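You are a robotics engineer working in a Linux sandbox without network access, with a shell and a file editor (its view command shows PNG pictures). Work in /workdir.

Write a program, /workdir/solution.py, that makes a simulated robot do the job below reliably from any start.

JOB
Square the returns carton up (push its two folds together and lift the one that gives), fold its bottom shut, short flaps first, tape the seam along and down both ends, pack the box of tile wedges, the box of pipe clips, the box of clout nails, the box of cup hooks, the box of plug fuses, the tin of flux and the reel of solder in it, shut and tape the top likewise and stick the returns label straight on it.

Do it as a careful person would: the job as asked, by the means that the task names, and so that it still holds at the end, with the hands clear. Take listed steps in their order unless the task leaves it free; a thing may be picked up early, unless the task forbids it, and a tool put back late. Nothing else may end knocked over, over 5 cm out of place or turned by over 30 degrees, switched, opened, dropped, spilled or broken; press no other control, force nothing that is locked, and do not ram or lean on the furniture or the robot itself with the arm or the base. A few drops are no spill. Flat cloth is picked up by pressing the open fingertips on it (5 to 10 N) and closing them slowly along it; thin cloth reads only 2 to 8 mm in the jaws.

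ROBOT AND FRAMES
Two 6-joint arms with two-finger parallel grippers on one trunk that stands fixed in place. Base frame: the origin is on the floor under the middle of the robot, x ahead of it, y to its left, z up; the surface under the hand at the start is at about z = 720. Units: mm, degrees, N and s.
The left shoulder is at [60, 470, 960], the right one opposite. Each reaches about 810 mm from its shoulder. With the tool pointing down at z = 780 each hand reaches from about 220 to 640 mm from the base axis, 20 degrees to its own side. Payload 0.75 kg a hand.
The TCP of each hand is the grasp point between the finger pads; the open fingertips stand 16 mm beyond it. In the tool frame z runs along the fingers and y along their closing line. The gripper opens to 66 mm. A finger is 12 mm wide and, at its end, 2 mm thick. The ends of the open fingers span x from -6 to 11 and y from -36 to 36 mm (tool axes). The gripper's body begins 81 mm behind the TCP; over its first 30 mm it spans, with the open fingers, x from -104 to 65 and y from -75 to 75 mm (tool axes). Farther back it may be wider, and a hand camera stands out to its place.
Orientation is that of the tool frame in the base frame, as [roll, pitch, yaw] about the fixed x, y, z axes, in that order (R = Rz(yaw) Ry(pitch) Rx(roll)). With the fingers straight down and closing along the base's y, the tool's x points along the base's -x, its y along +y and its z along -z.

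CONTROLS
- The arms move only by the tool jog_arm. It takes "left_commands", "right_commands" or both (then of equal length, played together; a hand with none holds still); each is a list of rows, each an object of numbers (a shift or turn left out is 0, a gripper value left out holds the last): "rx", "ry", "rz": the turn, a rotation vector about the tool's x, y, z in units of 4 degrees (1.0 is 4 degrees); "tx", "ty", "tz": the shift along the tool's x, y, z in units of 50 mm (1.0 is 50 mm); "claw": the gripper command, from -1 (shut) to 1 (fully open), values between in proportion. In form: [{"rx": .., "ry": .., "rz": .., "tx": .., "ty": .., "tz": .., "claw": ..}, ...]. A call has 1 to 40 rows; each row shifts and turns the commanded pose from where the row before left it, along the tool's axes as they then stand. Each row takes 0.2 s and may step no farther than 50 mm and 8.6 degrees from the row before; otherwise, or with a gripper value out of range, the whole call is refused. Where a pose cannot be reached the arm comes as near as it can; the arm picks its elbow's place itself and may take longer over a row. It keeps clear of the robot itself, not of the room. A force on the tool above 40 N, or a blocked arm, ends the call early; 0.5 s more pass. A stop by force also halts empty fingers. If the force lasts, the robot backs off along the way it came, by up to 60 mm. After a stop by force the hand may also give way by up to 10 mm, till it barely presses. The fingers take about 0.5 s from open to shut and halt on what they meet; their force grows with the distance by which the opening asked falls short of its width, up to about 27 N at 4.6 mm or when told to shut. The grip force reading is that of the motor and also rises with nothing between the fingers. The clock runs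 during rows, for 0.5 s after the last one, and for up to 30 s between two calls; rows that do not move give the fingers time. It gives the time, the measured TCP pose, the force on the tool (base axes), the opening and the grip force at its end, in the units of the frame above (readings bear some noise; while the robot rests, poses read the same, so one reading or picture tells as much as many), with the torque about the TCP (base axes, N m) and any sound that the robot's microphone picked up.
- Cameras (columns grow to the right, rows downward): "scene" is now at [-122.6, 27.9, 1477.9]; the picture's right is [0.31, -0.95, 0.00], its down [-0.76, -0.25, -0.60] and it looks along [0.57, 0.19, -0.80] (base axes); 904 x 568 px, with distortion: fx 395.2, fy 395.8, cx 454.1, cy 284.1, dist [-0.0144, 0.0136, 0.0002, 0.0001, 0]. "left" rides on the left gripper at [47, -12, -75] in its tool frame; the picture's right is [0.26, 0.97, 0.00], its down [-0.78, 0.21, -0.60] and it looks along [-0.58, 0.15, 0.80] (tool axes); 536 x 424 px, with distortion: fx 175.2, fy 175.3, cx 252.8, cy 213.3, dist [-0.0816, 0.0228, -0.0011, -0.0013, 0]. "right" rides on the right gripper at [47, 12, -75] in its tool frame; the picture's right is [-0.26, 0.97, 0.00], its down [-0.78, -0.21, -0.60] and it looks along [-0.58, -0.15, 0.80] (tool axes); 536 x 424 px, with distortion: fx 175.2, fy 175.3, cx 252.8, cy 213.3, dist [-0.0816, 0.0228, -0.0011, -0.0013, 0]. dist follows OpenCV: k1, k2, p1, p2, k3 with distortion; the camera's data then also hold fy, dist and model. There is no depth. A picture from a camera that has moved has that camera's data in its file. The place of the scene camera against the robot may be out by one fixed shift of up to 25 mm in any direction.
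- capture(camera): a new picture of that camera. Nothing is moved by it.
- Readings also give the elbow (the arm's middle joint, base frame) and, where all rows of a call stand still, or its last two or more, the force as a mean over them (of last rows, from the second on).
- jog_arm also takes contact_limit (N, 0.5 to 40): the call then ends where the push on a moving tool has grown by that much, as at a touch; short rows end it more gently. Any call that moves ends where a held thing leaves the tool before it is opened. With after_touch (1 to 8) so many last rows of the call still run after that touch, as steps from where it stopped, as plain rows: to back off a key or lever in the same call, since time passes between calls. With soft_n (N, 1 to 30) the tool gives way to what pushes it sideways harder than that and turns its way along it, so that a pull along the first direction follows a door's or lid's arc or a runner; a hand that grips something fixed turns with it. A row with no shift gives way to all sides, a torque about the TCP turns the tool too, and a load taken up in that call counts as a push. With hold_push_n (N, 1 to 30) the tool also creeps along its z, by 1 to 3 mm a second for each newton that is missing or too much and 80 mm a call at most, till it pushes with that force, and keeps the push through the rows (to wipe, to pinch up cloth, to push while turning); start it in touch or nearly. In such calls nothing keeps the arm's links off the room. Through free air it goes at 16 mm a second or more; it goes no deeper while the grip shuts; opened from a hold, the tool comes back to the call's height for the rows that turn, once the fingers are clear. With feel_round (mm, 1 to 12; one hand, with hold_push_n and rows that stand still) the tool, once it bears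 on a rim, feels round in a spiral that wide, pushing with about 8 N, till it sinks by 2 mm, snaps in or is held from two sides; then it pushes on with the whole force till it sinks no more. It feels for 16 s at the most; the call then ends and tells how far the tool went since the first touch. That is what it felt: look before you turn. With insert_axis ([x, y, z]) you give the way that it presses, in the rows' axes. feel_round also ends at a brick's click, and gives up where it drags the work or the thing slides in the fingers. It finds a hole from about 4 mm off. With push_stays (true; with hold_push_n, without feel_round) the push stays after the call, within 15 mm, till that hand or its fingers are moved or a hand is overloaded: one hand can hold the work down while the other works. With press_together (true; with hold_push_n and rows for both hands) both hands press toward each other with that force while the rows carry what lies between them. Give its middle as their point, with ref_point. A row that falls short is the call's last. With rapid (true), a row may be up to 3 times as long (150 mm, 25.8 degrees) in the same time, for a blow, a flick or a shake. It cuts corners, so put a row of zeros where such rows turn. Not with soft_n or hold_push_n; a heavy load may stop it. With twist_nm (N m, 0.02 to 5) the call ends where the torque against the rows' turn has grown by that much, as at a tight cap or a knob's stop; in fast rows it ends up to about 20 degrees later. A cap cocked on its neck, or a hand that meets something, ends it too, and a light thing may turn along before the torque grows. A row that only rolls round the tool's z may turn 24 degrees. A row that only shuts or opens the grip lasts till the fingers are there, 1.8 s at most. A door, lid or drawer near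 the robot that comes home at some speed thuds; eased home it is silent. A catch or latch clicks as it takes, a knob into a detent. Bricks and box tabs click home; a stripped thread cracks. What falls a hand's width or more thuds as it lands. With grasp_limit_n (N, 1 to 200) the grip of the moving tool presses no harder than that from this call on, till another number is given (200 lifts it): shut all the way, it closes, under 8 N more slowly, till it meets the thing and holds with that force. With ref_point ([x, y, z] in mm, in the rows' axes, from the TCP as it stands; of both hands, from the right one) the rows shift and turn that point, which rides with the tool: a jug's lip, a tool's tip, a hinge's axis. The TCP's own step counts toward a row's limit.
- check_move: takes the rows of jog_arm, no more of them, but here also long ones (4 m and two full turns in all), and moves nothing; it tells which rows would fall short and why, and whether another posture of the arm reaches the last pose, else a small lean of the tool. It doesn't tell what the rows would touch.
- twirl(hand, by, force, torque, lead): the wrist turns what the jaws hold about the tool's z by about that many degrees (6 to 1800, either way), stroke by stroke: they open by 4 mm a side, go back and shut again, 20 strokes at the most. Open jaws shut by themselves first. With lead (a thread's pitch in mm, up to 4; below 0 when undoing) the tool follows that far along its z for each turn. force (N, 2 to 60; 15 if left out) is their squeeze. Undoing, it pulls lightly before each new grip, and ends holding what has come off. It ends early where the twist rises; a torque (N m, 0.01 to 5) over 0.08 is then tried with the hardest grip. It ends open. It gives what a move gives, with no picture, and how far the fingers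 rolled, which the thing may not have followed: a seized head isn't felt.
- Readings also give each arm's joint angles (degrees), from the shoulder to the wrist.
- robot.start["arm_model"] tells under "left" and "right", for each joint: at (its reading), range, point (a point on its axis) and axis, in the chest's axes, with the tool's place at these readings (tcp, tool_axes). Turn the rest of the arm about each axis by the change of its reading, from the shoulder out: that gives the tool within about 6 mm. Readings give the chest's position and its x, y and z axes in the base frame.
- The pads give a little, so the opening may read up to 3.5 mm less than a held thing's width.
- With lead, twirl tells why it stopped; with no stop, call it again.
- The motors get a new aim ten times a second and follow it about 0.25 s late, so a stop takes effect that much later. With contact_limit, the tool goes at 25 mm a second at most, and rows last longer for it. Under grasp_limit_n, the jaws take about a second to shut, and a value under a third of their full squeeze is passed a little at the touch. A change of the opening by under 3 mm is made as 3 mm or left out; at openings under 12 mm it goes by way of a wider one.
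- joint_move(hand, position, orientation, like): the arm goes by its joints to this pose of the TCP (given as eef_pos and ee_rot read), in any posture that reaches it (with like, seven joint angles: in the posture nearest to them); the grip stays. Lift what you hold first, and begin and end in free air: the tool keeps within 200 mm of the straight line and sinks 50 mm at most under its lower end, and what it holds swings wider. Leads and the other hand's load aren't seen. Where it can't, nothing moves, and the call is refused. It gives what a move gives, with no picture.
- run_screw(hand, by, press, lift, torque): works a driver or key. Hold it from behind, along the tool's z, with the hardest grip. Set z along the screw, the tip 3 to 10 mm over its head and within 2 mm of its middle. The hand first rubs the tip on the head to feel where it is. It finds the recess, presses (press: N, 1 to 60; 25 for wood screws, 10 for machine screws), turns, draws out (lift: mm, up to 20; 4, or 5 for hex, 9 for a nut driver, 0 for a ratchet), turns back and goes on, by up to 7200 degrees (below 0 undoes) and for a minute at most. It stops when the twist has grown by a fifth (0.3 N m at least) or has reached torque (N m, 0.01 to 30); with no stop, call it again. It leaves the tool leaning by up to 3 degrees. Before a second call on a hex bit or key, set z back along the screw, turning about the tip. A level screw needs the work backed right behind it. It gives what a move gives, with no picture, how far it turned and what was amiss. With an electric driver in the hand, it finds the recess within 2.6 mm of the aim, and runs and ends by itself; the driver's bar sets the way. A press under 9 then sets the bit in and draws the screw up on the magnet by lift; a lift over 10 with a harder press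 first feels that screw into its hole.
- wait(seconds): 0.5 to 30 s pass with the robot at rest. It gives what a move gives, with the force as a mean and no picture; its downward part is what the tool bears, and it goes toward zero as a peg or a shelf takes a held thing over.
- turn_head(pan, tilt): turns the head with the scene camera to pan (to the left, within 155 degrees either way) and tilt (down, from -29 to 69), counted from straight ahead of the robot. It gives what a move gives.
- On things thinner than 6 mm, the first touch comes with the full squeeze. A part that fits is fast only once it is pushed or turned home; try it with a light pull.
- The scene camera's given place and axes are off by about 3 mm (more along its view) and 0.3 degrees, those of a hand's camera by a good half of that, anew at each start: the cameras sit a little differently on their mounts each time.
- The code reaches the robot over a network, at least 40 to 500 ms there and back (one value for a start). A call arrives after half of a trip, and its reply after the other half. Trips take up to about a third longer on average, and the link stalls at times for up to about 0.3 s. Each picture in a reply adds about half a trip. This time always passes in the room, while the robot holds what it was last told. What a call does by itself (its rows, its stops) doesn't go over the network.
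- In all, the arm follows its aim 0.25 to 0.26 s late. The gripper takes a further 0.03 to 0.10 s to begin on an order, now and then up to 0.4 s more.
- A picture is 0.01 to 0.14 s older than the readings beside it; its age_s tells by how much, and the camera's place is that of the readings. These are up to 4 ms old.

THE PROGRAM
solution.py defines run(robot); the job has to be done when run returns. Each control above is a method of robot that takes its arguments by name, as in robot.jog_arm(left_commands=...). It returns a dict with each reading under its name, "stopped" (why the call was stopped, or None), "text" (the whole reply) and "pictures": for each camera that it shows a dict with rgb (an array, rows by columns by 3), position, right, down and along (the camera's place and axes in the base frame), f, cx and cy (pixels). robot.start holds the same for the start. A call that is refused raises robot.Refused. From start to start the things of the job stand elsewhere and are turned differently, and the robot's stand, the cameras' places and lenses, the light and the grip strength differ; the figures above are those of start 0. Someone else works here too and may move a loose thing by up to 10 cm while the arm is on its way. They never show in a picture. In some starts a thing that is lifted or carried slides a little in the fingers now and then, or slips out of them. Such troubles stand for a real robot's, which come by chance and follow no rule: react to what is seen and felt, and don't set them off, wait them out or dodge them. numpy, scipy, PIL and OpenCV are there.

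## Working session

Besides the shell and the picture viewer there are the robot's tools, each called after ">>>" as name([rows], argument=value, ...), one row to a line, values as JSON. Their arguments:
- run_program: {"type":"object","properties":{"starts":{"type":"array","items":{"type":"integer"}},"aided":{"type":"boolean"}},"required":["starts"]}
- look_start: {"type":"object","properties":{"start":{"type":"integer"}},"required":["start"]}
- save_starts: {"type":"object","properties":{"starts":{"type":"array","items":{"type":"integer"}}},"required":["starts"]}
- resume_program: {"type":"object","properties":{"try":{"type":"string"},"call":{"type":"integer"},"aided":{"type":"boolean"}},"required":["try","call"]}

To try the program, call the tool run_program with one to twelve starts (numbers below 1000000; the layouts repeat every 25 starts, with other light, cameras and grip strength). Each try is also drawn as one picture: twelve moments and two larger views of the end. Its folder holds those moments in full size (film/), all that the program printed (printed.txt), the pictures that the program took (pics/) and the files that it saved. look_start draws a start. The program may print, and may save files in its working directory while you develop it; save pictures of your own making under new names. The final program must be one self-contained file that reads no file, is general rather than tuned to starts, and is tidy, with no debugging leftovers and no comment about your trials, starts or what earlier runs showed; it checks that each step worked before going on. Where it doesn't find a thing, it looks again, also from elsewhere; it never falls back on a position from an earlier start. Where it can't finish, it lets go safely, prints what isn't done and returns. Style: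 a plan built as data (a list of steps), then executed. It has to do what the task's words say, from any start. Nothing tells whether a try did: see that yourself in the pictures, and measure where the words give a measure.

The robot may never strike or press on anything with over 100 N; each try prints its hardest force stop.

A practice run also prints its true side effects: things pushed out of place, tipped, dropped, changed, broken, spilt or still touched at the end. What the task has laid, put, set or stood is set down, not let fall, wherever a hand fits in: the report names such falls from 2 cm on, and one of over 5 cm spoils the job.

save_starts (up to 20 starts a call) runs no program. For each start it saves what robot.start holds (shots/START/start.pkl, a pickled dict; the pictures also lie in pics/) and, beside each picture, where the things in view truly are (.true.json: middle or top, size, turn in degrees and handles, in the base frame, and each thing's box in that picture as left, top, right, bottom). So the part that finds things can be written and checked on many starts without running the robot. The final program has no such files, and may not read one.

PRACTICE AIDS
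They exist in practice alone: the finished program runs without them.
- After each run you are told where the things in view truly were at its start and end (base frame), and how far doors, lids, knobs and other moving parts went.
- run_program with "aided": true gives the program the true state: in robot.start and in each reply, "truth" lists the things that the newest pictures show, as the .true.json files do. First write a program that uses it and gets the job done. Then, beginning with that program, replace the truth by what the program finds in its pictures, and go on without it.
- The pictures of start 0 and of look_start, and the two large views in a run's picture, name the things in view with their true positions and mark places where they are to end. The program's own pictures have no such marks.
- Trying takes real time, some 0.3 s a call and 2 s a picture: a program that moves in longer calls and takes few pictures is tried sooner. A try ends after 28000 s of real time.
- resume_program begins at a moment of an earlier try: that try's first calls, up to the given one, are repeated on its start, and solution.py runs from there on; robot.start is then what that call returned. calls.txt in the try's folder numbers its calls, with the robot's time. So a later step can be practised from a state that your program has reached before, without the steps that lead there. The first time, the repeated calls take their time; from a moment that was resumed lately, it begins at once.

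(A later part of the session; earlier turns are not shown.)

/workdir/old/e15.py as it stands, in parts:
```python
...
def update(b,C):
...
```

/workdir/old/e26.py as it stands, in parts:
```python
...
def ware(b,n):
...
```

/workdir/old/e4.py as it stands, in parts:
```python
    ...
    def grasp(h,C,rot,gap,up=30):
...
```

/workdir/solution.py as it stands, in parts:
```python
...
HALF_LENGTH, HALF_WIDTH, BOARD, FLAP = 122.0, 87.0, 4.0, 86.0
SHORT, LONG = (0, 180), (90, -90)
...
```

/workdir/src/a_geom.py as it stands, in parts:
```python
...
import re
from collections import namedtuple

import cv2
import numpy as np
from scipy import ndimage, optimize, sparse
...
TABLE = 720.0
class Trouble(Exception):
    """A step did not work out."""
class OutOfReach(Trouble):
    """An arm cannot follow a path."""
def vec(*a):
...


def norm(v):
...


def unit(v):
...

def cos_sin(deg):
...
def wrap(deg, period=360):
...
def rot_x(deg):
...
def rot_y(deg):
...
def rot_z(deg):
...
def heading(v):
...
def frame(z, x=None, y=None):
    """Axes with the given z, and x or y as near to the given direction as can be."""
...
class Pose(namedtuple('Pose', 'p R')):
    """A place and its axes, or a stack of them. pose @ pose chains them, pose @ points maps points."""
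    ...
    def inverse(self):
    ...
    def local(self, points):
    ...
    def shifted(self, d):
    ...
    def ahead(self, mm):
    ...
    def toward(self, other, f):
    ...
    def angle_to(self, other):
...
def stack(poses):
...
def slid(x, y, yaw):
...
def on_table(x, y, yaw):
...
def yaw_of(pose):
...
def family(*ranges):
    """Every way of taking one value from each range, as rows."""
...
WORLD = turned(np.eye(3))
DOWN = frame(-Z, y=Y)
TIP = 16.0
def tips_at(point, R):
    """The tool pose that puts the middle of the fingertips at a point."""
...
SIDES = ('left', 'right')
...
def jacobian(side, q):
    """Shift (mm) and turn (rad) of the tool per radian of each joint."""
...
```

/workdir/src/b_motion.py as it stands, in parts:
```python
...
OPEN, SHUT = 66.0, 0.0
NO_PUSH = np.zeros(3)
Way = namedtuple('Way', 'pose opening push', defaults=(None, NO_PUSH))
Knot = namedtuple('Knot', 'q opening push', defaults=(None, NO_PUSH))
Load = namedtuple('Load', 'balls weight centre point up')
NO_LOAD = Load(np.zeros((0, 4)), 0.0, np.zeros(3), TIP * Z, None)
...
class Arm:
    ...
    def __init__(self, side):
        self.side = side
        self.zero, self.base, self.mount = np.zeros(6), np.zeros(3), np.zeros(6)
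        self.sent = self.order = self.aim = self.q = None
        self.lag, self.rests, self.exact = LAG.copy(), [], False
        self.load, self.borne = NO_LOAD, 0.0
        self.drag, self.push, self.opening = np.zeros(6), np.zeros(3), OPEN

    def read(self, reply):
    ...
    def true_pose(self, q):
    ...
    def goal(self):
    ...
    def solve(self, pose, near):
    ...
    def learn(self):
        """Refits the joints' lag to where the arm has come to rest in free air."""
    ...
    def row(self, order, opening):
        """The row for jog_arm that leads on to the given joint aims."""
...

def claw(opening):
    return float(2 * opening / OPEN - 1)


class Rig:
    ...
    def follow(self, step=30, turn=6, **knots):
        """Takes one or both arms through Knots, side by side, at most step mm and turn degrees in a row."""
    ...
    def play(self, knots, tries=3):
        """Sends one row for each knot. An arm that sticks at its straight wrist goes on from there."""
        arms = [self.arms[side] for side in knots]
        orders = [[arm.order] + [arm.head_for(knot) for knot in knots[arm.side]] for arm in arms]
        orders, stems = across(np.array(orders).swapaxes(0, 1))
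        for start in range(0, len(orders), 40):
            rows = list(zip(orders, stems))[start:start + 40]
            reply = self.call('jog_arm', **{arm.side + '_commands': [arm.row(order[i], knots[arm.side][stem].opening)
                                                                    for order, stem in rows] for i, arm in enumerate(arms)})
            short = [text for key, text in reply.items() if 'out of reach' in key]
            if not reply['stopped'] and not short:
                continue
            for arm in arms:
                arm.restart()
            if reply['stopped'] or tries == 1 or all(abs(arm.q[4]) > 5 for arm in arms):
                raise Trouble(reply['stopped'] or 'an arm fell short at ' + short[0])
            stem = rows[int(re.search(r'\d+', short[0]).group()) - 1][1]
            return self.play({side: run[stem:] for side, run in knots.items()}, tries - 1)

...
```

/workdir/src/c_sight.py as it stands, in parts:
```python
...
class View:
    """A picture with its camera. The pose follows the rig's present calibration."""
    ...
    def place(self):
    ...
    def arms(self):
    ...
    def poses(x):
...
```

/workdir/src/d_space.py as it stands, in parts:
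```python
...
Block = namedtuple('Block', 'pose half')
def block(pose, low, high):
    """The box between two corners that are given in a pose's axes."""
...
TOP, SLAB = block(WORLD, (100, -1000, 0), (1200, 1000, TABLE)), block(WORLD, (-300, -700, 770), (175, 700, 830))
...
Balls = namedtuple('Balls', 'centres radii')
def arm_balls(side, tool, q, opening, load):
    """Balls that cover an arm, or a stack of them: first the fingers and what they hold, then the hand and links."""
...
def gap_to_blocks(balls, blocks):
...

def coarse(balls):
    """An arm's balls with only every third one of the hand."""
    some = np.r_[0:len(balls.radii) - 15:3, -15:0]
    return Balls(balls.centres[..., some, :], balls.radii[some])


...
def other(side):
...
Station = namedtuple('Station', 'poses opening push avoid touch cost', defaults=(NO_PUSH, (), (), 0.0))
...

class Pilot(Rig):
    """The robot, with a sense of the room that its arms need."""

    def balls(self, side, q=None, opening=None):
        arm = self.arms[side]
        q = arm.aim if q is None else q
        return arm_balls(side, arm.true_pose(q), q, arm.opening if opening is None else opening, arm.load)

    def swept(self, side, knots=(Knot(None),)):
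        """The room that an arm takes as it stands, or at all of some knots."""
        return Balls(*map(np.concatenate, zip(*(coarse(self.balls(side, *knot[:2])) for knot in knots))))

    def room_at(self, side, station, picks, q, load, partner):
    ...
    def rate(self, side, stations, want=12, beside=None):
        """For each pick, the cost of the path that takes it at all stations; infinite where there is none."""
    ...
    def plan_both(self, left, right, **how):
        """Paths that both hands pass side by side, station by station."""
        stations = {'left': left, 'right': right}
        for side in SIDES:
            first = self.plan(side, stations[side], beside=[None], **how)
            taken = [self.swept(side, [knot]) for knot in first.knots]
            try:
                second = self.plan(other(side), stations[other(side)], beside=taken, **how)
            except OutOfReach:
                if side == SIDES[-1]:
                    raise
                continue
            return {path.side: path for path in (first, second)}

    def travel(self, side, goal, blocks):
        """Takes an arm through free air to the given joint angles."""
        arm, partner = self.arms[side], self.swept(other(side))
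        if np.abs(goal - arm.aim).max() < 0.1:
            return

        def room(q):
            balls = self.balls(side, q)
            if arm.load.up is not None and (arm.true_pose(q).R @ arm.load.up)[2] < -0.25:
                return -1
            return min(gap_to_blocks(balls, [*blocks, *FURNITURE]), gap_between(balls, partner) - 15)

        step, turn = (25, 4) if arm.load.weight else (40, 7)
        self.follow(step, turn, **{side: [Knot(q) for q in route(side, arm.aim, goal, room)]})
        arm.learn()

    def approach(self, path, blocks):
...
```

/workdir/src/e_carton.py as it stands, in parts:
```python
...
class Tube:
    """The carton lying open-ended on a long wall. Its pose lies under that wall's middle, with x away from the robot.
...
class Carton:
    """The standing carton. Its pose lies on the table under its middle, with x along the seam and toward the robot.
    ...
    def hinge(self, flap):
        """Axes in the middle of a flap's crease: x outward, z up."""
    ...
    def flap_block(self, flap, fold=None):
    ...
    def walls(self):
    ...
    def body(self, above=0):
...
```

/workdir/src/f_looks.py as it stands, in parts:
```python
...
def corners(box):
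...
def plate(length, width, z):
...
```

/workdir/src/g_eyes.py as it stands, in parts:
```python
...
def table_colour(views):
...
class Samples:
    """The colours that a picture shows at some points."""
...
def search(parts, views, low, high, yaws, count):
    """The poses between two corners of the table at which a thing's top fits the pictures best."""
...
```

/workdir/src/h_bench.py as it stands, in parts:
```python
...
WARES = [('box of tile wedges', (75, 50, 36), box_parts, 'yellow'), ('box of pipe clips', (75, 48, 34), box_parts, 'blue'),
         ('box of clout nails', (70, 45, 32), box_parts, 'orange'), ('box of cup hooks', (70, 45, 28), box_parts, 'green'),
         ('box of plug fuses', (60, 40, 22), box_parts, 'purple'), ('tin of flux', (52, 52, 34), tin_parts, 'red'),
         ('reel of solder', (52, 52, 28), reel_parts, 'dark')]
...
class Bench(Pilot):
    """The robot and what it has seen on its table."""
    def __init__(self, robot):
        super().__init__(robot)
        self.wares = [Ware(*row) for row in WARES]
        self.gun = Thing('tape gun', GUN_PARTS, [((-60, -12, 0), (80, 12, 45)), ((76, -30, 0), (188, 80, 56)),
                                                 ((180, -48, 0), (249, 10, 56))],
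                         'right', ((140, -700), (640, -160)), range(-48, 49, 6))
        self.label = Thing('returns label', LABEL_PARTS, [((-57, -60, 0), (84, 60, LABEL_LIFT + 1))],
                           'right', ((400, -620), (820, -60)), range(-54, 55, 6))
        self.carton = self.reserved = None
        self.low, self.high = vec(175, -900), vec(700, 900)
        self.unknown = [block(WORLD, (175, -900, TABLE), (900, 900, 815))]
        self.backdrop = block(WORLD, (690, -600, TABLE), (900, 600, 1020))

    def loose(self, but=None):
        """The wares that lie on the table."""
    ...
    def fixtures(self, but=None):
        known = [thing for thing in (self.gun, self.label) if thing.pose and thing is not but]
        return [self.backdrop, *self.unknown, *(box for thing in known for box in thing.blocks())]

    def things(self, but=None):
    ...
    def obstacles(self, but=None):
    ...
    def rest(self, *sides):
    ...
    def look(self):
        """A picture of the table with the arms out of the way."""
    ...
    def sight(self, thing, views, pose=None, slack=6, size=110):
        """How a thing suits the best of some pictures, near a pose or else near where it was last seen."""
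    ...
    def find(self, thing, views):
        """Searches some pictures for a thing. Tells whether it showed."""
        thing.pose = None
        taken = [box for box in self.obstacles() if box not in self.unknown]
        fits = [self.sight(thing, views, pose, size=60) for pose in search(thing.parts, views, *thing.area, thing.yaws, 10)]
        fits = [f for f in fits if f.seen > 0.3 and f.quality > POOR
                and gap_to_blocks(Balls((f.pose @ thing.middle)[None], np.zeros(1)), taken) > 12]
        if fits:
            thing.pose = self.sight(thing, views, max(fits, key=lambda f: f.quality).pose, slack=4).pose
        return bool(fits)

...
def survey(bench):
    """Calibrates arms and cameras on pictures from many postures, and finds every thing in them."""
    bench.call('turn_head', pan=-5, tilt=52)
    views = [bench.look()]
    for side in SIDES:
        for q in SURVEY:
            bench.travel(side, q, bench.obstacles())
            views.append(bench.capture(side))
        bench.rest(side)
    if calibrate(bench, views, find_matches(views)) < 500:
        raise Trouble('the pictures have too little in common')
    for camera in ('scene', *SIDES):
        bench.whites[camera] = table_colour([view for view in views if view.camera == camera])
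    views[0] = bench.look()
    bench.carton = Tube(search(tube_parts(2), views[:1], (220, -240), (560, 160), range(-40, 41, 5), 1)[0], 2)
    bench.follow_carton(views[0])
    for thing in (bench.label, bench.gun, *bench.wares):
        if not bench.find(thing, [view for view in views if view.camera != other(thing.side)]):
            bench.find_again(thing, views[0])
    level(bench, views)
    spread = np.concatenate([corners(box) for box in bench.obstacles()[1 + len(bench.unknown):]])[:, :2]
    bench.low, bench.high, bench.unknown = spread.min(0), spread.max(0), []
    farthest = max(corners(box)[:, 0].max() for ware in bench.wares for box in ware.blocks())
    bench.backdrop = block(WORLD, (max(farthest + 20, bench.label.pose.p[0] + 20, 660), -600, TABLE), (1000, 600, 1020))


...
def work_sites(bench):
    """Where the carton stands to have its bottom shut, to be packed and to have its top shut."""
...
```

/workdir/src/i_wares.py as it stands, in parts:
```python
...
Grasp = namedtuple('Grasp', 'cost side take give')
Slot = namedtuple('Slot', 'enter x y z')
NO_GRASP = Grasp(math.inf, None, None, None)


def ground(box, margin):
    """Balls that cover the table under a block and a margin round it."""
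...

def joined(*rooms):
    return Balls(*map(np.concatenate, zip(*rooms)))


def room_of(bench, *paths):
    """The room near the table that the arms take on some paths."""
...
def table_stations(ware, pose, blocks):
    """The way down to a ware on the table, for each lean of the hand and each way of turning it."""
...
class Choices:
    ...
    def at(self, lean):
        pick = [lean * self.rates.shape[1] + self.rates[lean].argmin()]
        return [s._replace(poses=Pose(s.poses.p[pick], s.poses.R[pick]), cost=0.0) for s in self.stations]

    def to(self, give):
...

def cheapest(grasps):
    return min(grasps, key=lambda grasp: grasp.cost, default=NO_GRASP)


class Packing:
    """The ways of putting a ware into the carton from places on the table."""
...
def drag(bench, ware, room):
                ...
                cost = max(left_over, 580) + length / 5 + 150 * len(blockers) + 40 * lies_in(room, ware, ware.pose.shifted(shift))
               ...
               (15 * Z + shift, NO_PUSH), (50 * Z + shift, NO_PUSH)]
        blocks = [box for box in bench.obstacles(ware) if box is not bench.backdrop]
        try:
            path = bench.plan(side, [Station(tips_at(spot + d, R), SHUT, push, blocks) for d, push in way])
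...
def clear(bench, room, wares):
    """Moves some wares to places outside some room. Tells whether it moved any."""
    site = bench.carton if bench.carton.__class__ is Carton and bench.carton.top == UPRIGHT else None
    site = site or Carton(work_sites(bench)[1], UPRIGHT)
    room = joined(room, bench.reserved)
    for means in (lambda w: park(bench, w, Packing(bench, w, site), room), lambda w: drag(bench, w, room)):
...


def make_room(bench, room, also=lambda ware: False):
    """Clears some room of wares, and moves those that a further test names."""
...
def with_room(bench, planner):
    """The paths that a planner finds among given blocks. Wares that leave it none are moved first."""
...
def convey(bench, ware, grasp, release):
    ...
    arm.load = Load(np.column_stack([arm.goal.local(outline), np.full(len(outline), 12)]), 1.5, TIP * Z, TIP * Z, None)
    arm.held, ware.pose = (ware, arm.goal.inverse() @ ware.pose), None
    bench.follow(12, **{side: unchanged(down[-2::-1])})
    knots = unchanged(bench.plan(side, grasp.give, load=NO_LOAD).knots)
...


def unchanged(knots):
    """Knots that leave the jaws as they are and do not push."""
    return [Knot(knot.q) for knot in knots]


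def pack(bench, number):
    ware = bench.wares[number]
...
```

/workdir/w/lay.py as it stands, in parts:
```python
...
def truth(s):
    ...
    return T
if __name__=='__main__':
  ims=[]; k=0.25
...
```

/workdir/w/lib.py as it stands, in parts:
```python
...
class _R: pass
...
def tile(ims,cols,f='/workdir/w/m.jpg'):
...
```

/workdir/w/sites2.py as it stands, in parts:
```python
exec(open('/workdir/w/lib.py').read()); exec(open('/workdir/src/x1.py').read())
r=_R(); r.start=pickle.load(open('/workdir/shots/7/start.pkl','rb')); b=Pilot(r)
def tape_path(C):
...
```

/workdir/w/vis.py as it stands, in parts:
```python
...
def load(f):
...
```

```bash
cd /workdir; cat > w/sub.py <<'P'
def sub(f,a,b,n=1):
    f='/workdir/src/'+f; s=open(f).read(); assert s.count(a)==n,(f,a,s.count(a)); open(f,'w').write(s.replace(a,b))
P
python3 - <<'P'
exec(open('/workdir/w/sub.py').read())
sub('b_motion.py','''        self.load, self.borne = NO_LOAD, 0.0
''','''        self.load, self.borne, self.held, self.trail = NO_LOAD, 0.0, None, []
''')
sub('b_motion.py','''        orders = [[arm.order] +''','''        for arm in arms:
            arm.trail += [knot.q for knot in knots[arm.side]]
        orders = [[arm.order] +''')
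sub('b_motion.py','''def claw(opening):''','''def slack(knots):
    """Knots that leave the jaws as they are and do not push."""
    return [Knot(knot.q) for knot in knots]


def moved(side, knots, shift):
    """Knots with the tool shifted a little."""
    def move(q):
        slopes = jacobian(side, q) * np.repeat((1, 200), 3)[:, None]
        return q + np.degrees(np.linalg.solve(slopes.T @ slopes + 100 * np.eye(6), shift @ slopes[:3]))

    return [knot._replace(q=move(knot.q)) for knot in knots]


def claw(opening):''')
sub('d_space.py','''            return {path.side: path for path in (first, second)}
''','''            return sorted((first, second), key=lambda path: path.side)
''')
sub('d_space.py','''        arm.learn()
''','''        arm.trail = [goal]
        arm.learn()
''')
open('/workdir/src/d_space.py','a').write('''
    def tread(self, paths, first, end, step, turn=6):
        """Takes hands along a part of their paths, side by side."""
        self.follow(step, turn, **{path.side: path.knots[first:end] for path in paths})

    def retreat(self, *paths):
        """Takes hands back along their paths without pushing."""
        self.follow(14, **{path.side: slack(path.knots[::-1]) for path in paths})
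''')
sub('h_bench.py','''        self.unknown = [block(WORLD, (175, -900, TABLE), (900, 900, 815))]
        self.backdrop = block(WORLD, (690, -600, TABLE), (900, 600, 1020))
''','''        self.guards = [block(WORLD, (175, -900, TABLE), (900, 900, 815)), block(WORLD, (690, -600, TABLE), (900, 600, 1020))]
''')
sub('h_bench.py','''        return [self.backdrop, *self.unknown, *(box for thing in known for box in thing.blocks())]
''','''        return self.guards + [box for thing in known for box in thing.blocks()]
''')
sub('h_bench.py','''        taken = [box for box in self.obstacles() if box not in self.unknown]
''','''        taken = self.obstacles()[len(self.guards):]
''')
sub('h_bench.py','''    spread = np.concatenate([corners(box) for box in bench.obstacles()[1 + len(bench.unknown):]])[:, :2]
    bench.low, bench.high, bench.unknown = spread.min(0), spread.max(0), []
    farthest = max(corners(box)[:, 0].max() for ware in bench.wares for box in ware.blocks())
    bench.backdrop = block(WORLD, (max(farthest + 20, bench.label.pose.p[0] + 20, 660), -600, TABLE), (1000, 600, 1020))
''','''    take_stock(bench)


def take_stock(bench):
    """Notes how far the table is known to reach, where the leaflet may stand behind it, and the gun's place."""
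    spread = np.concatenate([corners(box) for box in bench.obstacles()[len(bench.guards):]])[:, :2]
    bench.low, bench.high = spread.min(0), spread.max(0)
    farthest = max(thing.pose.p[0] for thing in (bench.label, *bench.wares))
    bench.guards = [block(WORLD, (max(farthest + 55, 670), -600, TABLE), (1000, 600, 1020))]
    bench.gun_home = bench.gun.pose
''')
sub('h_bench.py','self.carton = self.reserved = None','self.carton = self.reserved = self.gun_home = None')
sub('i_wares.py','''        blocks = [box for box in bench.obstacles(ware) if box is not bench.backdrop]
''','''        blocks = bench.obstacles(ware)
''')
sub('i_wares.py','''def unchanged(knots):
    """Knots that leave the jaws as they are and do not push."""
    return [Knot(knot.q) for knot in knots]


''','')
sub('i_wares.py','unchanged(','slack(',2)
sub('i_wares.py','''    arm.held, ware.pose = (ware, arm.goal.inverse() @ ware.pose), None
''','''    arm.held, ware.pose = Held(ware, arm.goal, ware.pose, arm.width), None
''')
sub('i_wares.py','''NO_GRASP = Grasp(math.inf, None, None, None)
''','''Held = namedtuple('Held', 'thing tool home width')
''')
sub('i_wares.py','''def cheapest(grasps):
    return min(grasps, key=lambda grasp: grasp.cost, default=NO_GRASP)


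''','')
sub('i_wares.py','''    site = bench.carton if bench.carton.__class__ is Carton and bench.carton.top == UPRIGHT else None
    site = site or Carton(work_sites(bench)[1], UPRIGHT)
''','''    upright = isinstance(bench.carton, Carton) and bench.carton.top == UPRIGHT
    site = bench.carton if upright else Carton(work_sites(bench)[1], UPRIGHT)
''')
open('/workdir/src/i_wares.py','a').write('''

def put_back(bench, side):
    """Sets what a hand holds down where it belongs."""
    arm = bench.arms[side]
    thing, tool, home, width = arm.held
    opening = min(width + 28, OPEN)
    way = [Station(stack([tool.shifted(up * Z)]), None) for up in (80, 30, 10, 0)]
    path = bench.plan(side, [station._replace(opening=SHUT) for station in way])
    bench.reach_for(path)
    bench.tread([path], 1, None, 6)
    arm.load, arm.held, thing.pose = NO_LOAD, None, home
    bench.move(**{side: tool})
    bench.grip(**{side: opening})
    bench.move(10, **{side: tool.ahead(-15).shifted(65 * Z)})
''')
P
cat > src/j_tube.py <<'P'


# ---------------------------------------------------------------- squaring the carton and standing it up

VEE, SQUEEZE, OVERBENT = 20, 22, 133
PINCH = tips_at((-107, 0, 87), frame(rot_y(3.4) @ X, x=-Y))
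UNDER_SLAB = block(WORLD, (-300, -700, TABLE), (175, 700, 830))


def stop_station(pose, blocks, angle, force=0, gap=0, up=0):
    """The shut left fingertips as a stop at the left fold, and later low on the wall that rises from it."""
    c, s = cos_sin(angle)
    rise, tilt = np.interp(angle, (30, 65, 92), (-3, 6, 28)), np.interp(angle, (60, 92), (26, 45))
    point = vec(0, 122, 1) if angle <= 30 else vec(0, 122 - max(rise, 0) * c + 4 * s, 4 + rise * s)
    pitches, rolls = family((-10, 0, 10, 20), (0, 180)).T
    R = np.array([pose.R @ rot_x(-tilt) @ rot_y(-pitch) @ DOWN @ rot_z(roll) for pitch, roll in zip(pitches, rolls)])
    push = pose.R @ vec(0, -force, -2 * (angle < 30 and force > 0))
    return Station(tips_at(pose @ (point + (0, gap, up)), R), SHUT, push, blocks, (), np.abs(pitches) / 30)


def vee_station(pose, blocks, angle, force=0, down=0, gap=0, up=0):
    """The open right jaws on the right fold: one finger behind it, the other's tip on top."""
    c, s = cos_sin(angle)
    top = 11 + 170 * s
    lap = min(OPEN * cos_sin(VEE)[1], top - 1)
    y = -120 - 170 * c - 3.5 * s + lap * min(c / s, math.tan(math.radians(VEE + 5))) * min(1, angle / 9) ** 2
    pitches = np.arange(-10, 31, 5)
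    R = np.array([pose.R @ rot_x(VEE) @ rot_y(-pitch) @ DOWN for pitch in pitches])
    return Station(tips_at(pose @ (0, y - gap, top - lap + up) + OPEN / 2 * R[..., 1], R), OPEN,
                   pose.R @ vec(0, force, -down), blocks, (), np.abs(pitches - min(angle, 90) / 6) / 25)


def squaring_paths(bench, tube, blocks):
    """Both hands push the folds together and the right one lifts its fold. It then goes on alone, well past square."""
    stop, vee = partial(stop_station, tube.pose, blocks), partial(vee_station, tube.pose, blocks)
    start = min(tube.angle, 92) if tube.angle > 8 else 2
    pairs = [(stop(start, 0, gap, up), vee(start, 0, 0, gap, up)) for gap, up in ((10, 60), (8, 12), (8, 1), (0, 0))]
    if start == 2:
        pairs += [(stop(2, force), vee(2, force, 1)) for force in (SQUEEZE / 3, 2 * SQUEEZE / 3, SQUEEZE)]
        pairs += [(stop(2, SQUEEZE), vee(angle, SQUEEZE, 0, 0, up)) for angle, up in ((4, 5), (9, 8))]
    for angle in [a for a in (12, 15, 20, 25, 30, 40, 50, 60, 70, 80, 86) if a > start] + [92]:
        force = max(4, 3 / cos_sin(angle)[1])
        pairs.append((stop(angle, force * (angle < 85)), vee(angle, force, np.interp(angle, (10, 50, 80, 92), (1, 2, 3, 8)))))
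    pairs += [(stop(92, 0, gap, up), pairs[-1][1]) for gap, up in ((25, 30), (70, 90), (120, 150))]
    left, right = map(list, zip(*pairs))
    right += [vee(angle, 2, 7) for angle in (100, 110, 120, 127, OVERBENT)]
    right += [vee(angle, 1, 4) for angle in (127, 120, 110, 100, 90)]
    right += [vee(90, 0, 0, gap, up) for gap, up in ((0, 5), (40, 25), (80, 60))]
    return bench.plan_both(left, right, turn=11)


def square(bench):
    bench.review()
    left, right = paths = with_room(bench, lambda blocks: squaring_paths(bench, bench.carton, blocks))
    bench.reach_for(*paths)
    bench.tread(paths, 1, 4, 8)
    bench.tread(paths, 4, 9, 4)
    bench.tread(paths, 9, len(left.knots), 10, 3)
    bench.tread([right], len(left.knots), -8, 10)
    bench.call('wait', seconds=10)
    bench.tread([right], -8, None, 10)
    bench.carton.angle = 92


def check_square(bench):
    tube, view = bench.carton, bench.look()
    tube.angle = max((2, 35, 65, 92), key=lambda angle: fit(tube_parts, [view], tube.pose, (angle,), size=130).quality)
    bench.follow_carton(view)
    if abs(tube.angle - 90) > 7:
        raise Trouble('the carton is not square')


def standing_path(bench, tube, blocks):
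    """The right hand pinches the top wall's near flap, turns that end up and sets the carton on its site.

    Returns that path and the room that the carton takes on it."""
    shear = -85 * cos_sin(tube.angle)[0]
    pinch, site = PINCH.shifted(shear * Y), work_sites(bench)[0]
    start, turn = tube.pose @ (0, shear, 0), wrap(yaw_of(site) - 270 - yaw_of(tube.pose))
    ways = family((340, 370, 400), (-200, -160, -120), (0.3, 0.45, 0.6))
    ways[:, 0] += site.p[0] - 380

    def hanging(f, lift):
        pitch = np.interp(f, (0, 0.55), (11.6, 90))
        c, s = cos_sin(pitch)
        return stack([Pose(vec(*(np.interp(f, (0, 0.55, 1), at) for at in zip(start, (x, y), site.p)),
                               TABLE + HALF_TUBE * s + 88 * c + lift),
                           tube.pose.R @ rot_z(np.interp(f, (first, 1), (0, turn))) @ rot_y(pitch)) for x, y, first in ways])

    cartons = [hanging(f, np.interp(f, (0, 0.1, 0.45, 0.6), (3, 10, 15, 28))) for f in np.linspace(0, 1, 15)]
    outline = family(np.linspace(-1, 1, 8), np.linspace(-1, 1, 8), (-1, 1)) * (HALF_TUBE, HALF_LENGTH, 88)
    swept = np.array([c.p[:, None] + outline @ c.R.swapaxes(1, 2) for c in cartons[1:]]).swapaxes(0, 1).reshape(len(ways), -1, 3)
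    gap = gap_to_blocks(Balls(swept, np.full(swept.shape[1], 4.0)), [*blocks, SLAB])
    cost = np.where(gap > 0, 2 * np.maximum(0, 1 - gap / 20), np.inf)
    lying = Pose(np.tile(start + 88 * Z, (len(ways), 1)), np.tile(tube.pose.R, (len(ways), 1, 1)))
    reach = [lying @ tips_at(pinch @ (TIP * Z) + d, rot_y(11.6) @ pinch.R) for d in ((-62, 0, 40), (-58, 0, 8), (0, 0, -2))]
    stations = [Station(poses, OPEN, NO_PUSH, blocks, (), cost) for poses in reach]
    stations += [Station(poses @ pinch, SHUT, NO_PUSH, blocks) for poses in cartons + [hanging(1, 12)]]
    stations += [Station(hanging(1, 0) @ pinch, SHUT, -2 * Z, blocks), Station(hanging(1, 70) @ pinch, 30, NO_PUSH, blocks)]
    path = bench.plan('right', stations)
    low = swept[path.picks[0]][swept[path.picks[0], :, 2] < TABLE + 50]
    return path, Balls(low * (1, 1, 0) + (TABLE + 18) * Z, np.full(len(low), 22.0))


def stand(bench):
    bench.review()
    make_room(bench, standing_path(bench, bench.carton, bench.fixtures())[1])
    path, _ = standing_path(bench, bench.carton, bench.things())
    bench.reach_for(path)
    bench.tread([path], 1, 3, 10)
    bench.grip(right=SHUT)
    bench.tread([path], 3, -3, 14, 4)
    bench.tread([path], -3, -1, 6)
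    bench.grip(right=30)
    bench.carton = Carton(work_sites(bench)[0], BOTTOM_UP)
    bench.tread([path], -1, None, 15)


def opening_room(bench, pose, spare):
    """The room that the carton and the hands need to square it at a pose and stand it up; None if that cannot be done."""
    fixtures, hulls = bench.fixtures(), [Tube(pose, angle).hull() for angle in (2, OVERBENT)]
    room = joined(*(ground(hull, 4 + spare) for hull in hulls))
    if gap_to_blocks(room, fixtures + [UNDER_SLAB]) < 0:
        return None
    try:
        paths = squaring_paths(bench, Tube(pose, 2), fixtures)
        if min(path.room for path in paths) < spare / 2:
            return None
        path, swept = standing_path(bench, Tube(pose, 92), fixtures)
    except OutOfReach:
        return None
    if max(p.cost for p in (*paths, path)) > 2.2 - spare / 20:
        return None
    flat, leaning = ground(hulls[0], 10), ground(block(pose, (-HALF_TUBE, 0, 0), (HALF_TUBE, 160, 0)), 10)
    return joined(flat, leaning, swept, room_of(bench, *paths, path))


def opening_place(bench):
    """The nearest pose at which the flat carton can be opened, and the room that it takes on its way and there."""
    now = bench.carton.pose
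    room = opening_room(bench, now, 0)
    if room:
        return now, room
    yaw = yaw_of(now)
    moves = family(range(-60, 121, 15), range(-90, 121, 15), (0, -yaw / 2, -yaw))
    for x, y, turn in sorted(moves, key=lambda move: norm(move * (1, 1, 2))):
        pose = Pose(now.p + (x, y, 0), rot_z(yaw + turn))
        lane = joined(*(ground(Tube(now.toward(pose, f), 2).hull(), 4) for f in (0.35, 0.7)))
        room = gap_to_blocks(lane, bench.fixtures()) > 0 and opening_room(bench, pose, 12)
        if room:
            return pose, joined(room, lane)
    raise Trouble('there is no room to open the carton')


def clear_table(bench):
    """Moves the wares away that lie where the carton is to be worked on, or that no hand could take from beside it."""
    bottom, packing, _ = work_sites(bench)
    bodies = [ground(Carton(bottom.toward(packing, f), UPRIGHT).body(), 25) for f in (0, 0.5, 1)]
    gun = [ground(box, 45) for box in bench.gun.blocks()]
    bench.reserved = joined(*bodies, *gun)
    blocks = bench.fixtures() + [block(packing, (-134, -99, 0), (134, 99, UPRIGHT + FLAP))]

    def can_take(ware, blocks):
        return any(bench.rate(side, table_stations(ware, ware.pose, blocks)).min() < 3 for side in SIDES)

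    def shut_in(ware):
        return not can_take(ware, blocks) and can_take(ware, bench.fixtures())

    make_room(bench, joined(opening_place(bench)[1], *bodies), shut_in)


def lay_out(bench):
    """Draws the flat carton, with both hands pressed on it, to where it can be opened."""
    bench.review()
    pose, room = opening_place(bench)
    now = bench.carton.pose
    if pose is now:
        return
    make_room(bench, room)
    now = bench.carton.pose
    leans = family(range(-20, 31, 10), range(-30, 31, 10), (0, 90, 180, 270))
    R = np.array([rot_y(-pitch) @ rot_x(tilt) @ DOWN @ rot_z(roll) for pitch, tilt, roll in leans])

    def stations(spot, blocks):
        pull = 3 * unit(pose @ spot - now @ spot)
        way = [(0, 50, NO_PUSH), (0, 12, NO_PUSH), (0, 2, -6 * Z), *((f, 2, pull - 6 * Z) for f in (0.1, 0.4, 0.7, 1)),
               (1, 12, NO_PUSH), (1, 50, NO_PUSH)]
        return [Station(tips_at(now.toward(pose, f) @ spot + up * Z, R), SHUT, push, blocks, (),
                        np.abs(leans[:, :2]).sum(1) / 60) for f, up, push in way]

    paths = with_room(bench, lambda blocks: bench.plan_both(stations(vec(-10, 70, 8), blocks), stations(vec(-10, -210, 11), blocks)))
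    bench.reach_for(*paths)
    bench.tread(paths, 1, None, 7)
    bench.carton.pose = pose


def check_laid_out(bench):
    bench.review()
    if not opening_room(bench, bench.carton.pose, 0):
        raise Trouble('the flat carton does not lie where it can be opened')
P
cat > src/k_flaps.py <<'P'


# ---------------------------------------------------------------- folding flaps

# A crease springs back by two fifths, so a short flap is bent this far to stay out of the long flaps' way.
TUCKED = 140


def flap_stations(carton, flap, last, blocks, reach=50, least_lean=-20, along=0, down=0.0, later=()):
    """The way of shut fingertips that fold a flap, pushing at some reach from its crease.

    At their end they also keep clear of the blocks that come later."""
    leans, tilts, rolls = family(range(least_lean, 61, 10), range(-60, 61, 10), range(0, 360, 90)).T
    R = carton.hinge(flap).R @ np.array([rot_x(tilt) @ rot_y(lean) @ DOWN @ rot_z(roll)
                                         for lean, tilt, roll in zip(leans, tilts, rolls)])
    avoid, cost = carton.blocks(but=[flap]) + blocks, np.abs(tilts) / 100
    stations = [Station(tips_at(carton.flap(flap, 0) @ (gap, along, reach), R), SHUT, NO_PUSH,
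                        avoid + [carton.flap_block(flap, 0)], (), cost) for gap in (40, 20)]
    torques = (50, 500, 500, 500) if flap in LONG else (50, 400, 325, 250 if last == TUCKED else 150)
    for fold in [*range(0, 90, 15), *np.linspace(90, last, 4 if flap in SHORT else 1)]:
        axes, force = carton.flap(flap, fold), np.interp(fold, (0, 15, 80, last), torques) / reach
        stations.append(Station(tips_at(axes @ (4, along, reach), R), SHUT, -force * axes.R @ vec(1, 0, down * (fold < 50)),
                                avoid + list(later) * (fold == last), [carton.flap_block(flap, fold)], cost))
    return stations


def check_folded(bench, side, flap, fold):
    """Feels whether a hand has got its flap as far as it should."""
    out, _, up = bench.carton.hinge(flap).local(bench.arms[side].pose @ (TIP * Z))
    if math.degrees(math.atan2(4 - out, up)) % 360 < fold - 16:
        raise Trouble('a flap does not go down')


def fold_pair(bench, flaps, last, reach):
    """Folds two opposite flaps with both hands and holds them till their creases have set."""
    carton = bench.carton
    paths = with_room(bench, lambda blocks: bench.plan_both(
        *(flap_stations(carton, flap, last, blocks, reach) for flap in flaps), turn=15))
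    bench.reach_for(*paths)
    bench.tread(paths, 1, None, 6)
    for side, flap in zip(SIDES, flaps):
        check_folded(bench, side, flap, last)
    bench.call('wait', seconds=28)
    bench.retreat(*paths)


def fold_bottom(bench):
    carton = bench.carton
    bench.follow_carton(bench.look(), shaped=carton.folds[NEAR] > 0)
    if max(carton.folds[flap] for flap in LONG) < 35:
        fold_pair(bench, SHORT, TUCKED, 50)
        carton.folds.update(dict.fromkeys(SHORT, 90))
        bench.review()
    fold_pair(bench, LONG, 90, 55)
    carton.folds.update(dict.fromkeys(LONG, 53))


def fold_top(bench):
    """Over the wares only the near short flap can be tucked in; the far one is held till a long flap covers it."""
    carton = bench.carton
    bench.follow_carton(bench.look(), shaped=carton.folds[NEAR] > 0)
    blocks = bench.things()
    passing = {flap: [carton.flap_block(flap, fold) for fold in range(15, 91, 15)] for flap in LONG}
    near, far = bench.plan_both(flap_stations(carton, NEAR, TUCKED, blocks),
                                flap_stations(carton, FAR, 97, blocks, 50, 10, -35, later=passing[LEFT]), turn=15)
    bench.reach_for(near, far)
    bench.tread([near, far], 1, None, 6)
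    check_folded(bench, 'left', NEAR, TUCKED)
    check_folded(bench, 'right', FAR, 97)
    bench.call('wait', seconds=25)
    bench.retreat(near)
    carton.folds.update(dict.fromkeys(SHORT, 90))
    left = bench.plan('left', flap_stations(carton, LEFT, 90, blocks, 70, 0, down=0.6, later=passing[RIGHT]), turn=15)
    bench.reach_for(left)
    bench.tread([left], 1, None, 6)
    check_folded(bench, 'left', LEFT, 90)
    carton.folds[LEFT] = 90
    for shift in ((0, 0, 0), (0, 0, 25), (-10, 15, 45)):
        bench.move(10, right=bench.right.goal.shifted(carton.pose.R @ shift))
    right = bench.plan('right', flap_stations(carton, RIGHT, 90, blocks, 60, 0, down=0.3), turn=15)
    bench.reach_for(right)
    bench.tread([right], 1, None, 6)
    check_folded(bench, 'right', RIGHT, 90)
    bench.call('wait', seconds=25)
    bench.retreat(left, right)
    carton.folds.update(dict.fromkeys(LONG, 53))


def check_flaps(bench):
    bench.follow_carton(bench.look(), shaped=True)
    if min(bench.carton.folds[flap] for flap in LONG) < 35:
        raise Trouble('a long flap has not kept its fold')


# ---------------------------------------------------------------- moving the carton between both hands

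def squeezing_paths(bench, blocks, height, start, way, force):
    """Open fingertips press on both long walls and take the axes between them from a start along a way."""
    hull = bench.carton.hull()
    moments = [(start, 35, 0), (start, 10, 0), *((axes, 0, force) for axes in (start, *way)), (way[-1], 10, 0), (way[-1], 35, 0)]
    slopes, rolls = family(range(-50, 51, 10), (0, 180)).T

    def stations(s):
        R = np.array([rot_x(s * slope) @ frame(-s * Y, y=X) @ rot_z(roll) for slope, roll in zip(slopes, rolls)])
        return [Station(axes @ tips_at((0, s * (HALF_WIDTH + 2 + gap), 0), R), OPEN, -s * push * axes.R[:, 1], blocks + [TOP],
                        [Block(axes.ahead(hull.half[2] - height), hull.half)], np.abs(slopes) / 60)
                for axes, gap, push in moments]

    return bench.plan_both(stations(-1), stations(1), turn=26 if len(way) > 4 else None)


def turn_over(bench):
    carton, site, height = bench.carton, work_sites(bench)[1], 105

    def paths_for(blocks):
        start, end = carton.pose.shifted(height * Z), site.shifted((carton.top - height) * Z)
        plans = []
        for sense in (1, -1):
            way = [start.shifted(up * Z) for up in (40, 80)]
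            way += [carton.pose.toward(site, angle / 180) @ Pose(215 * Z, rot_y(sense * angle)) for angle in range(0, 181, 15)]
            way += [end @ Pose(up * Z, rot_y(180)) for up in (90, 50, 15, -2)]
            with suppress(OutOfReach):
                plans.append(squeezing_paths(bench, blocks, height, start, way, 12))
        if not plans:
            raise OutOfReach('the hands cannot turn the carton over')
        return min(plans, key=lambda paths: sum(path.cost for path in paths))

    bench.review()
    make_room(bench, ground(Carton(site, UPRIGHT).body(), 15))
    paths = with_room(bench, paths_for)
    bench.reach_for(*paths)
    bench.tread(paths, 1, None, 10, 4)
    bench.carton = Carton(site, UPRIGHT)
    bench.reserved = joined(ground(bench.carton.body(), 35), *(ground(box, 45) for box in bench.gun.blocks()))


def slide(bench, site):
    bench.review()
    start, end = bench.carton.pose.shifted(75 * Z), site.shifted(75 * Z)
    paths = squeezing_paths(bench, bench.things(), 75, start, [start.toward(end, 0.5), end], 14)
    bench.reach_for(*paths)
    bench.tread(paths, 1, None, 8, 4)
    bench.carton.pose = site


def slide_on(bench):
    slide(bench, work_sites(bench)[2])


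def check_site(bench, number):
    bench.review()
    site, pose = work_sites(bench)[number], bench.carton.pose
    if norm(site.p - pose.p) > 45 or site.angle_to(pose) > 14:
        raise Trouble('the carton does not stand where it should')
P
cat > src/l_tape.py <<'P'


# ---------------------------------------------------------------- taping

def gun_grip(lean):
    """The tool in the gun's axes. Lifted, the gun sinks till its handle bears on the hand."""
    return tips_at((60, 0, 7), rot_y(-lean) @ DOWN)


ROLLER, GUN_HOLD = vec(235.3, -33.5, GUN_LIFT), gun_grip(36)
GUN_BALLS = np.array([[u, 0, 0, 17] for u in range(-50, 80, 20)]
                     + [[133 + 29 * c, 25 + 29 * s, 0, 25] for c, s in map(cos_sin, range(0, 360, 30))]
                     + [[u, v, w, 12] for u, v in ((190, -15), (205, -15), (235, -33)) for w in (-17, 0, 17)], float)
GUN_LOAD = Load(np.column_stack([GUN_HOLD.local(GUN_BALLS[:, :3] + GUN_LIFT * Z), GUN_BALLS[:, 3]]), 4.5,
                GUN_HOLD.local((130, 10, GUN_LIFT)), GUN_HOLD.local(ROLLER), GUN_HOLD.R.T @ Z)
# The knots of the tape's way at which the roller has met the far wall, has left it, holds the flaps and meets the near wall.
ON_FAR_WALL, ON_TOP, HOLDING, ON_NEAR_WALL = 3, 10, 15, 35


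def roller_station(carton, blocks, x, z, slopes, push=(0, 0), like=None, sway=(0,)):
    """The gun with its roller on the seam's line, z above the top, and its nose down by one of some slopes."""
    slopes, rolls, yaws = family(slopes, sway, sway).T
    R = np.array([rot_z(yaw) @ rot_x(roll) @ rot_y(-slope) @ frame(Y, x=-X) for slope, roll, yaw in zip(slopes, rolls, yaws)])
    cost = (np.abs(rolls) + np.abs(yaws)) / 6 + (np.abs(slopes - like) / 20 if like else 0)
    return Station(carton.pose @ Pose(vec(x, 0, carton.top + z) - R @ ROLLER, R) @ GUN_HOLD, SHUT,
                   carton.pose.R @ vec(push[0], 0, push[1]), blocks, [carton.body()], cost)


def tape_stations(carton, blocks, depth):
    """Up the far wall from a depth, along the top, down the near wall, and there the blade tipped into the tape."""
    at, steep, flat = partial(roller_station, carton, blocks), range(80, 96, 5), range(22, 39, 4)
    way = [at(-136 - gap, -depth, steep, (force, 0), 88) for gap, force in ((25, 0), (8, 0), (0, 6))]
    way += [at(-136, -down, steep, (6, 0), 85) for down in (30, 15, 5)]
    way += [at(-124 - 12 * c, 12 * s, range(70, 91, 5), (3 * c, -3 * s), 80) for c, s in map(cos_sin, (0, 30, 60, 90))]
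    way += [at(x, 12, range(22, 86, 4), (0, -7), sway=range(-8, 9, 4)) for x in range(-114, 115, 12)]
    way += [at(x, z, flat, push, 28) for x, z, push in (
        (130, 12, (2, -5)), (148, 10, (3, -1)), (150, -5, (2, -2)), (140, -15, (0, -2)), (137, -20, (-7, -2)),
        (137, -32, (-7, -2)), (137, -depth, (-7, -2)))]
    for slope in (42, 50, 56, 61):
        c, s = cos_sin(slope)
        way.append(at(125 + max(12, 24.5 * s - 11 * c), -depth, (slope,), (-5, 0)))
    return way + [at(x, z, (58,)) for x, z in ((145, -depth), (172, -depth), (175, 40))]


def straddle_stations(carton, blocks):
    """The open left jaws press both long flaps shut at the near end."""
    leans, yaws, rolls = family(range(30, 61, 10), range(-30, 1, 10), (0, 180)).T
    R = carton.pose.R @ np.array([rot_z(yaw) @ rot_y(lean) @ DOWN @ rot_z(roll) for lean, yaw, roll in zip(leans, yaws, rolls)])
    return [Station(tips_at(carton.pose @ (95, 0, carton.top + up), R), OPEN, -force * Z, blocks, carton.walls(), np.abs(yaws) / 60)
            for up, force in ((80, 0), (44, 2), (20, 14), (3, 14))]


def steady_stations(carton, blocks):
    """The shut left fingertips hold the carton down beside the seam."""
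    leans, yaws, rolls = family((30, 45, 60), range(-120, -29, 30), (0, 180)).T
    R = carton.pose.R @ np.array([rot_z(yaw) @ rot_y(lean) @ DOWN @ rot_z(roll) for lean, yaw, roll in zip(leans, yaws, rolls)])
    return [Station(tips_at(carton.pose @ (-20, -68, carton.top + up), R), SHUT, -force * Z, blocks, carton.walls(),
                    np.abs(leans - 50) / 40 + np.abs(yaws + 90) / 60) for up, force in ((40, 0), (8, 0), (3, 14))]


def take_gun(bench):
    gun, arm = bench.gun, bench.right

    def path(stay):
        return bench.plan('right', [Station(stack([(gun.pose @ gun_grip(34)).shifted(up * Z)]), 50, NO_PUSH, bench.things(gun))
                                    for up in (70, 30, 0)], stay=stay)

    bench.reach_for(path(False))
    bench.check_from_hand(gun, 'right')
    down = path(True)
    bench.tread([down], 0, None, 12)
    bench.grip(right=SHUT)
    if not 16 < arm.width < 27:
        raise Trouble('the grip has missed the tape gun')
    arm.load, arm.held = GUN_LOAD, Held(gun, bench.gun_home @ GUN_HOLD, bench.gun_home, arm.width)
    gun.pose = None
    bench.follow(12, right=slack(down.knots[::-1]))


def felt(bench, knots, axis):
    """The right hand's further knots, shifted by how far along an axis the roller has met the carton from where it should."""
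    arm = bench.right
    miss = (arm.pose @ GUN_LOAD.point - arm.goal @ GUN_LOAD.point) @ axis
    return moved('right', knots, 0.8 * np.clip(miss, -10, 10) * axis)


def tape(bench):
    carton = bench.carton
    bench.review(bench.gun)
    seam, blocks = carton.pose.R[:, 0], bench.things(bench.gun)
    stations = tape_stations(carton, blocks, 56 if carton.top == BOTTOM_UP else 43)
    run = bench.plan('right', stations, turn=11, beside=[None], load=GUN_LOAD)
    first, second = (bench.swept('right', knots, GUN_LOAD) for knots in (run.knots[:HOLDING], run.knots[HOLDING - 1:]))
    press = bench.plan('left', straddle_stations(carton, blocks), beside=[None, None, None, first])
    steady = bench.plan('left', steady_stations(carton, blocks), beside=[second])
    folds = dict(carton.folds)
    bench.reach_for(press)
    bench.tread([press], 1, None, 8)
    carton.folds.update(dict.fromkeys(LONG, 90))
    try:
        take_gun(bench)
        bench.reach_for(run)
        bench.heard = ''
        bench.tread([run], 1, ON_FAR_WALL, 5, 3)
        bench.follow(5, 3, right=felt(bench, run.knots[ON_FAR_WALL:ON_TOP], seam) + run.knots[ON_TOP:HOLDING])
        if 'rip' not in bench.heard:
            raise Trouble('the tape has not caught on the carton')
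    except Trouble:
        carton.folds = folds
        raise
    knots = felt(bench, run.knots[HOLDING:], Z)
    for way in (bench.left.goal, bench.left.goal.shifted(40 * Z),
                Way(bench.left.goal.shifted(carton.pose.R @ (30, -70, 50)), SHUT)):
        bench.move(left=way)
    bench.reach_for(steady)
    bench.tread([steady], 1, None, 8)
    bench.follow(6, 3, right=knots[:ON_NEAR_WALL - HOLDING])
    bench.follow(5, 3, right=felt(bench, knots[ON_NEAR_WALL - HOLDING:], seam))
    bench.retreat(steady)
    bench.rest('left')
    put_back(bench, 'right')


def tape_cover(view, origin, along, across):
    """The share of a line on the carton along which the picture is more orange than to both sides of it."""
    def tint(offsets):
        samples = Samples(view, origin + along[:, None] + np.array(offsets)[:, None] * across)
        return np.median(samples.red - samples.blue, 1)

    return np.mean(tint(range(-12, 13, 4)) > np.maximum(tint(range(-66, -37, 4)), tint(range(38, 67, 4))) + 0.1)


def check_tape(bench):
    carton, view = bench.carton, bench.look()
    bench.follow_carton(view, shaped=True)
    if min(carton.folds[flap] for flap in LONG) < 75:
        raise Trouble('the flaps are not held shut')
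    carton.folds.update(dict.fromkeys(LONG, 90))
    seam, across = carton.pose.R[:, 0], carton.pose.R[:, 1]
    if tape_cover(view, carton.pose @ (0, 0, carton.top), np.arange(-108, 109, 6)[:, None] * seam, across) < 0.8:
        raise Trouble('the tape does not cover the seam')


def gun_misplaced(bench):
    gun = bench.gun
    return norm(gun.pose @ gun.middle - bench.gun_home @ gun.middle) > 28 or gun.pose.angle_to(bench.gun_home) > 16


def settle_gun(bench):
    """Sets the gun in its place once more if it has come to lie off it."""
    bench.find_again(bench.gun, bench.look())
    if gun_misplaced(bench):
        take_gun(bench)
        put_back(bench, 'right')


def check_gun(bench):
    bench.find_again(bench.gun, bench.look())
    if gun_misplaced(bench):
        raise Trouble('the tape gun is not back in its place')
P
cat > src/m_label.py <<'P'


# ---------------------------------------------------------------- the label

LABEL_ROW = 44.0
LABEL_LOAD = Load(np.column_stack([family((-28, 0, 28), (-15, 15), (40, 75, 105)), np.full(18, 12)]), 0.05, TIP * Z, TIP * Z, None)
STUCK_LABEL = [Part('card', plate(134, 80, 0)), Part(None, plate(122, 82, 0)), Part('pale', plate(112, 74, 0)),
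               Part(None, plate(96, 60, 0))]


def pinch_station(pose, point, tilt, opening, avoid=(), touch=()):
    """Jaws that close upward and point along a pose's x, down by a tilt; either finger may be on top."""
    R = np.array([frame(rot_y(tilt) @ X, x=s * Y) for s in (1, -1)])
    return Station(pose @ tips_at(point, R), opening, NO_PUSH, avoid, touch)


def peel_stations(bench):
    """In at the label's free end, and up and back with it."""
    pose, blocks = bench.label.pose.shifted((LABEL_LIFT + 4) * Z), bench.obstacles(bench.label)
    way = [(-100, 55, 24), (-97, 0, 24), (-67, 0, 24), (-43, 0, 24), (-43, 10, SHUT), (-43, 25, SHUT), (-53, 50, SHUT),
           (-63, 90, SHUT), (-93, 120, SHUT)]
    return [pinch_station(pose, (x, 0, z), 28, opening, blocks) for x, z, opening in way]


def laying_stations(carton):
    """The label's hanging end touches down first; the rest is swung down after it, and the jaws draw off."""
    pose = carton.pose @ Pose(vec(0, LABEL_ROW, carton.top), rot_z(180))
    way = [(-27, 90, 20, SHUT), (-27, 60, 20, SHUT)]
    way += [(57 - 98 * cos_sin(angle)[0], 3 + 98 * cos_sin(angle)[1], tilt, SHUT)
            for angle, tilt in ((30, 20), (22, 20), (15, 22), (8, 25), (2, 28))]
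    way += [(-41, 10, 28, 12), (-55, 10, 28, 12), (-75, 14, 28, 12), (-85, 40, 28, 12)]
    return [pinch_station(pose, (x, 0, z), tilt, opening, (), [carton.body()]) for x, z, tilt, opening in way]


def stick_label(bench):
    arm = bench.right
    bench.review(bench.label)
    lay = laying_stations(bench.carton)
    if arm.load is not LABEL_LOAD:
        pick = [(bench.rate('right', peel_stations(bench)) + bench.rate('right', lay)).argmin()]
        bench.reach_for(bench.plan('right', picked(peel_stations(bench), pick)))
        bench.check_from_hand(bench.label, 'right')
        peel = bench.plan('right', picked(peel_stations(bench), pick), stay=True)
        bench.tread([peel], 0, 2, 12)
        bench.tread([peel], 2, 4, 6)
        bench.grip(right=SHUT)
        bench.tread([peel], 4, None, 5)
        arm.load = LABEL_LOAD
        arm.label_side = pick
    path = bench.plan('right', picked(lay, arm.label_side), load=NO_LOAD)
    bench.reach_for(path)
    arm.load = NO_LOAD
    bench.tread([path], 1, 7, 5)
    bench.grip(right=12)
    bench.tread([path], 7, None, 5)


def stuck_label(bench):
    """How a label on the carton's top suits a picture."""
    carton, view = bench.carton, bench.look()
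    bench.follow_carton(view)
    spots = [carton.pose @ Pose(vec(x, LABEL_ROW - 4, carton.top), np.eye(3)) for x in (0, -30, 30)]
    return max((fit(lambda: STUCK_LABEL, [view], spot, slack=8) for spot in spots), key=lambda f: f.quality)


def check_label(bench):
    if stuck_label(bench).quality < 0:
        raise Trouble('no label shows on the carton')


def press_label(bench):
    """Dabs the label down; wiping would drag the carton."""
    label, carton = stuck_label(bench).pose, bench.carton
    R = np.array([carton.pose.R @ rot_z(yaw) @ rot_y(lean) @ DOWN for yaw, lean in family(range(0, 360, 30), (0, 10, 20))])
    spots = [(-44, 20), (-44, -20), (-8, -20), (-8, 20), (22, 20), (22, -20), (46, -20), (46, 20)]
    way = [(*spots[0], 45, 0)] + [(*spot, up, force) for spot in spots for up, force in ((14, 0), (2, 6), (14, 0))]
    path = bench.plan('right', [Station(tips_at(label @ (x, y, up), R), SHUT, -force * Z, (), [carton.body()])
                                for x, y, up, force in way + [(*spots[-1], 45, 0)]])
    bench.reach_for(path)
    bench.tread([path], 1, None, 6)


def check_label_straight(bench):
    seen = stuck_label(bench)
    if seen.quality < 0 or abs(wrap(yaw_of(seen.pose) - yaw_of(bench.carton.pose), 180)) > 8:
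        raise Trouble('the label does not lie straight on the carton')
P
cat > src/z_plan.py <<'P'


# ---------------------------------------------------------------- the plan

Step = namedtuple('Step', 'words act check tries', defaults=(3,))
PLAN = [
    Step('find the things', survey, check_survey),
    Step('clear the working room', clear_table, Bench.review),
    Step('lay the flat carton where it can open', lay_out, check_laid_out, 4),
    Step('square the carton up', square, check_square, 4),
    Step('stand it bottom up', stand, partial(check_site, number=0)),
    Step('fold the bottom shut', fold_bottom, check_flaps),
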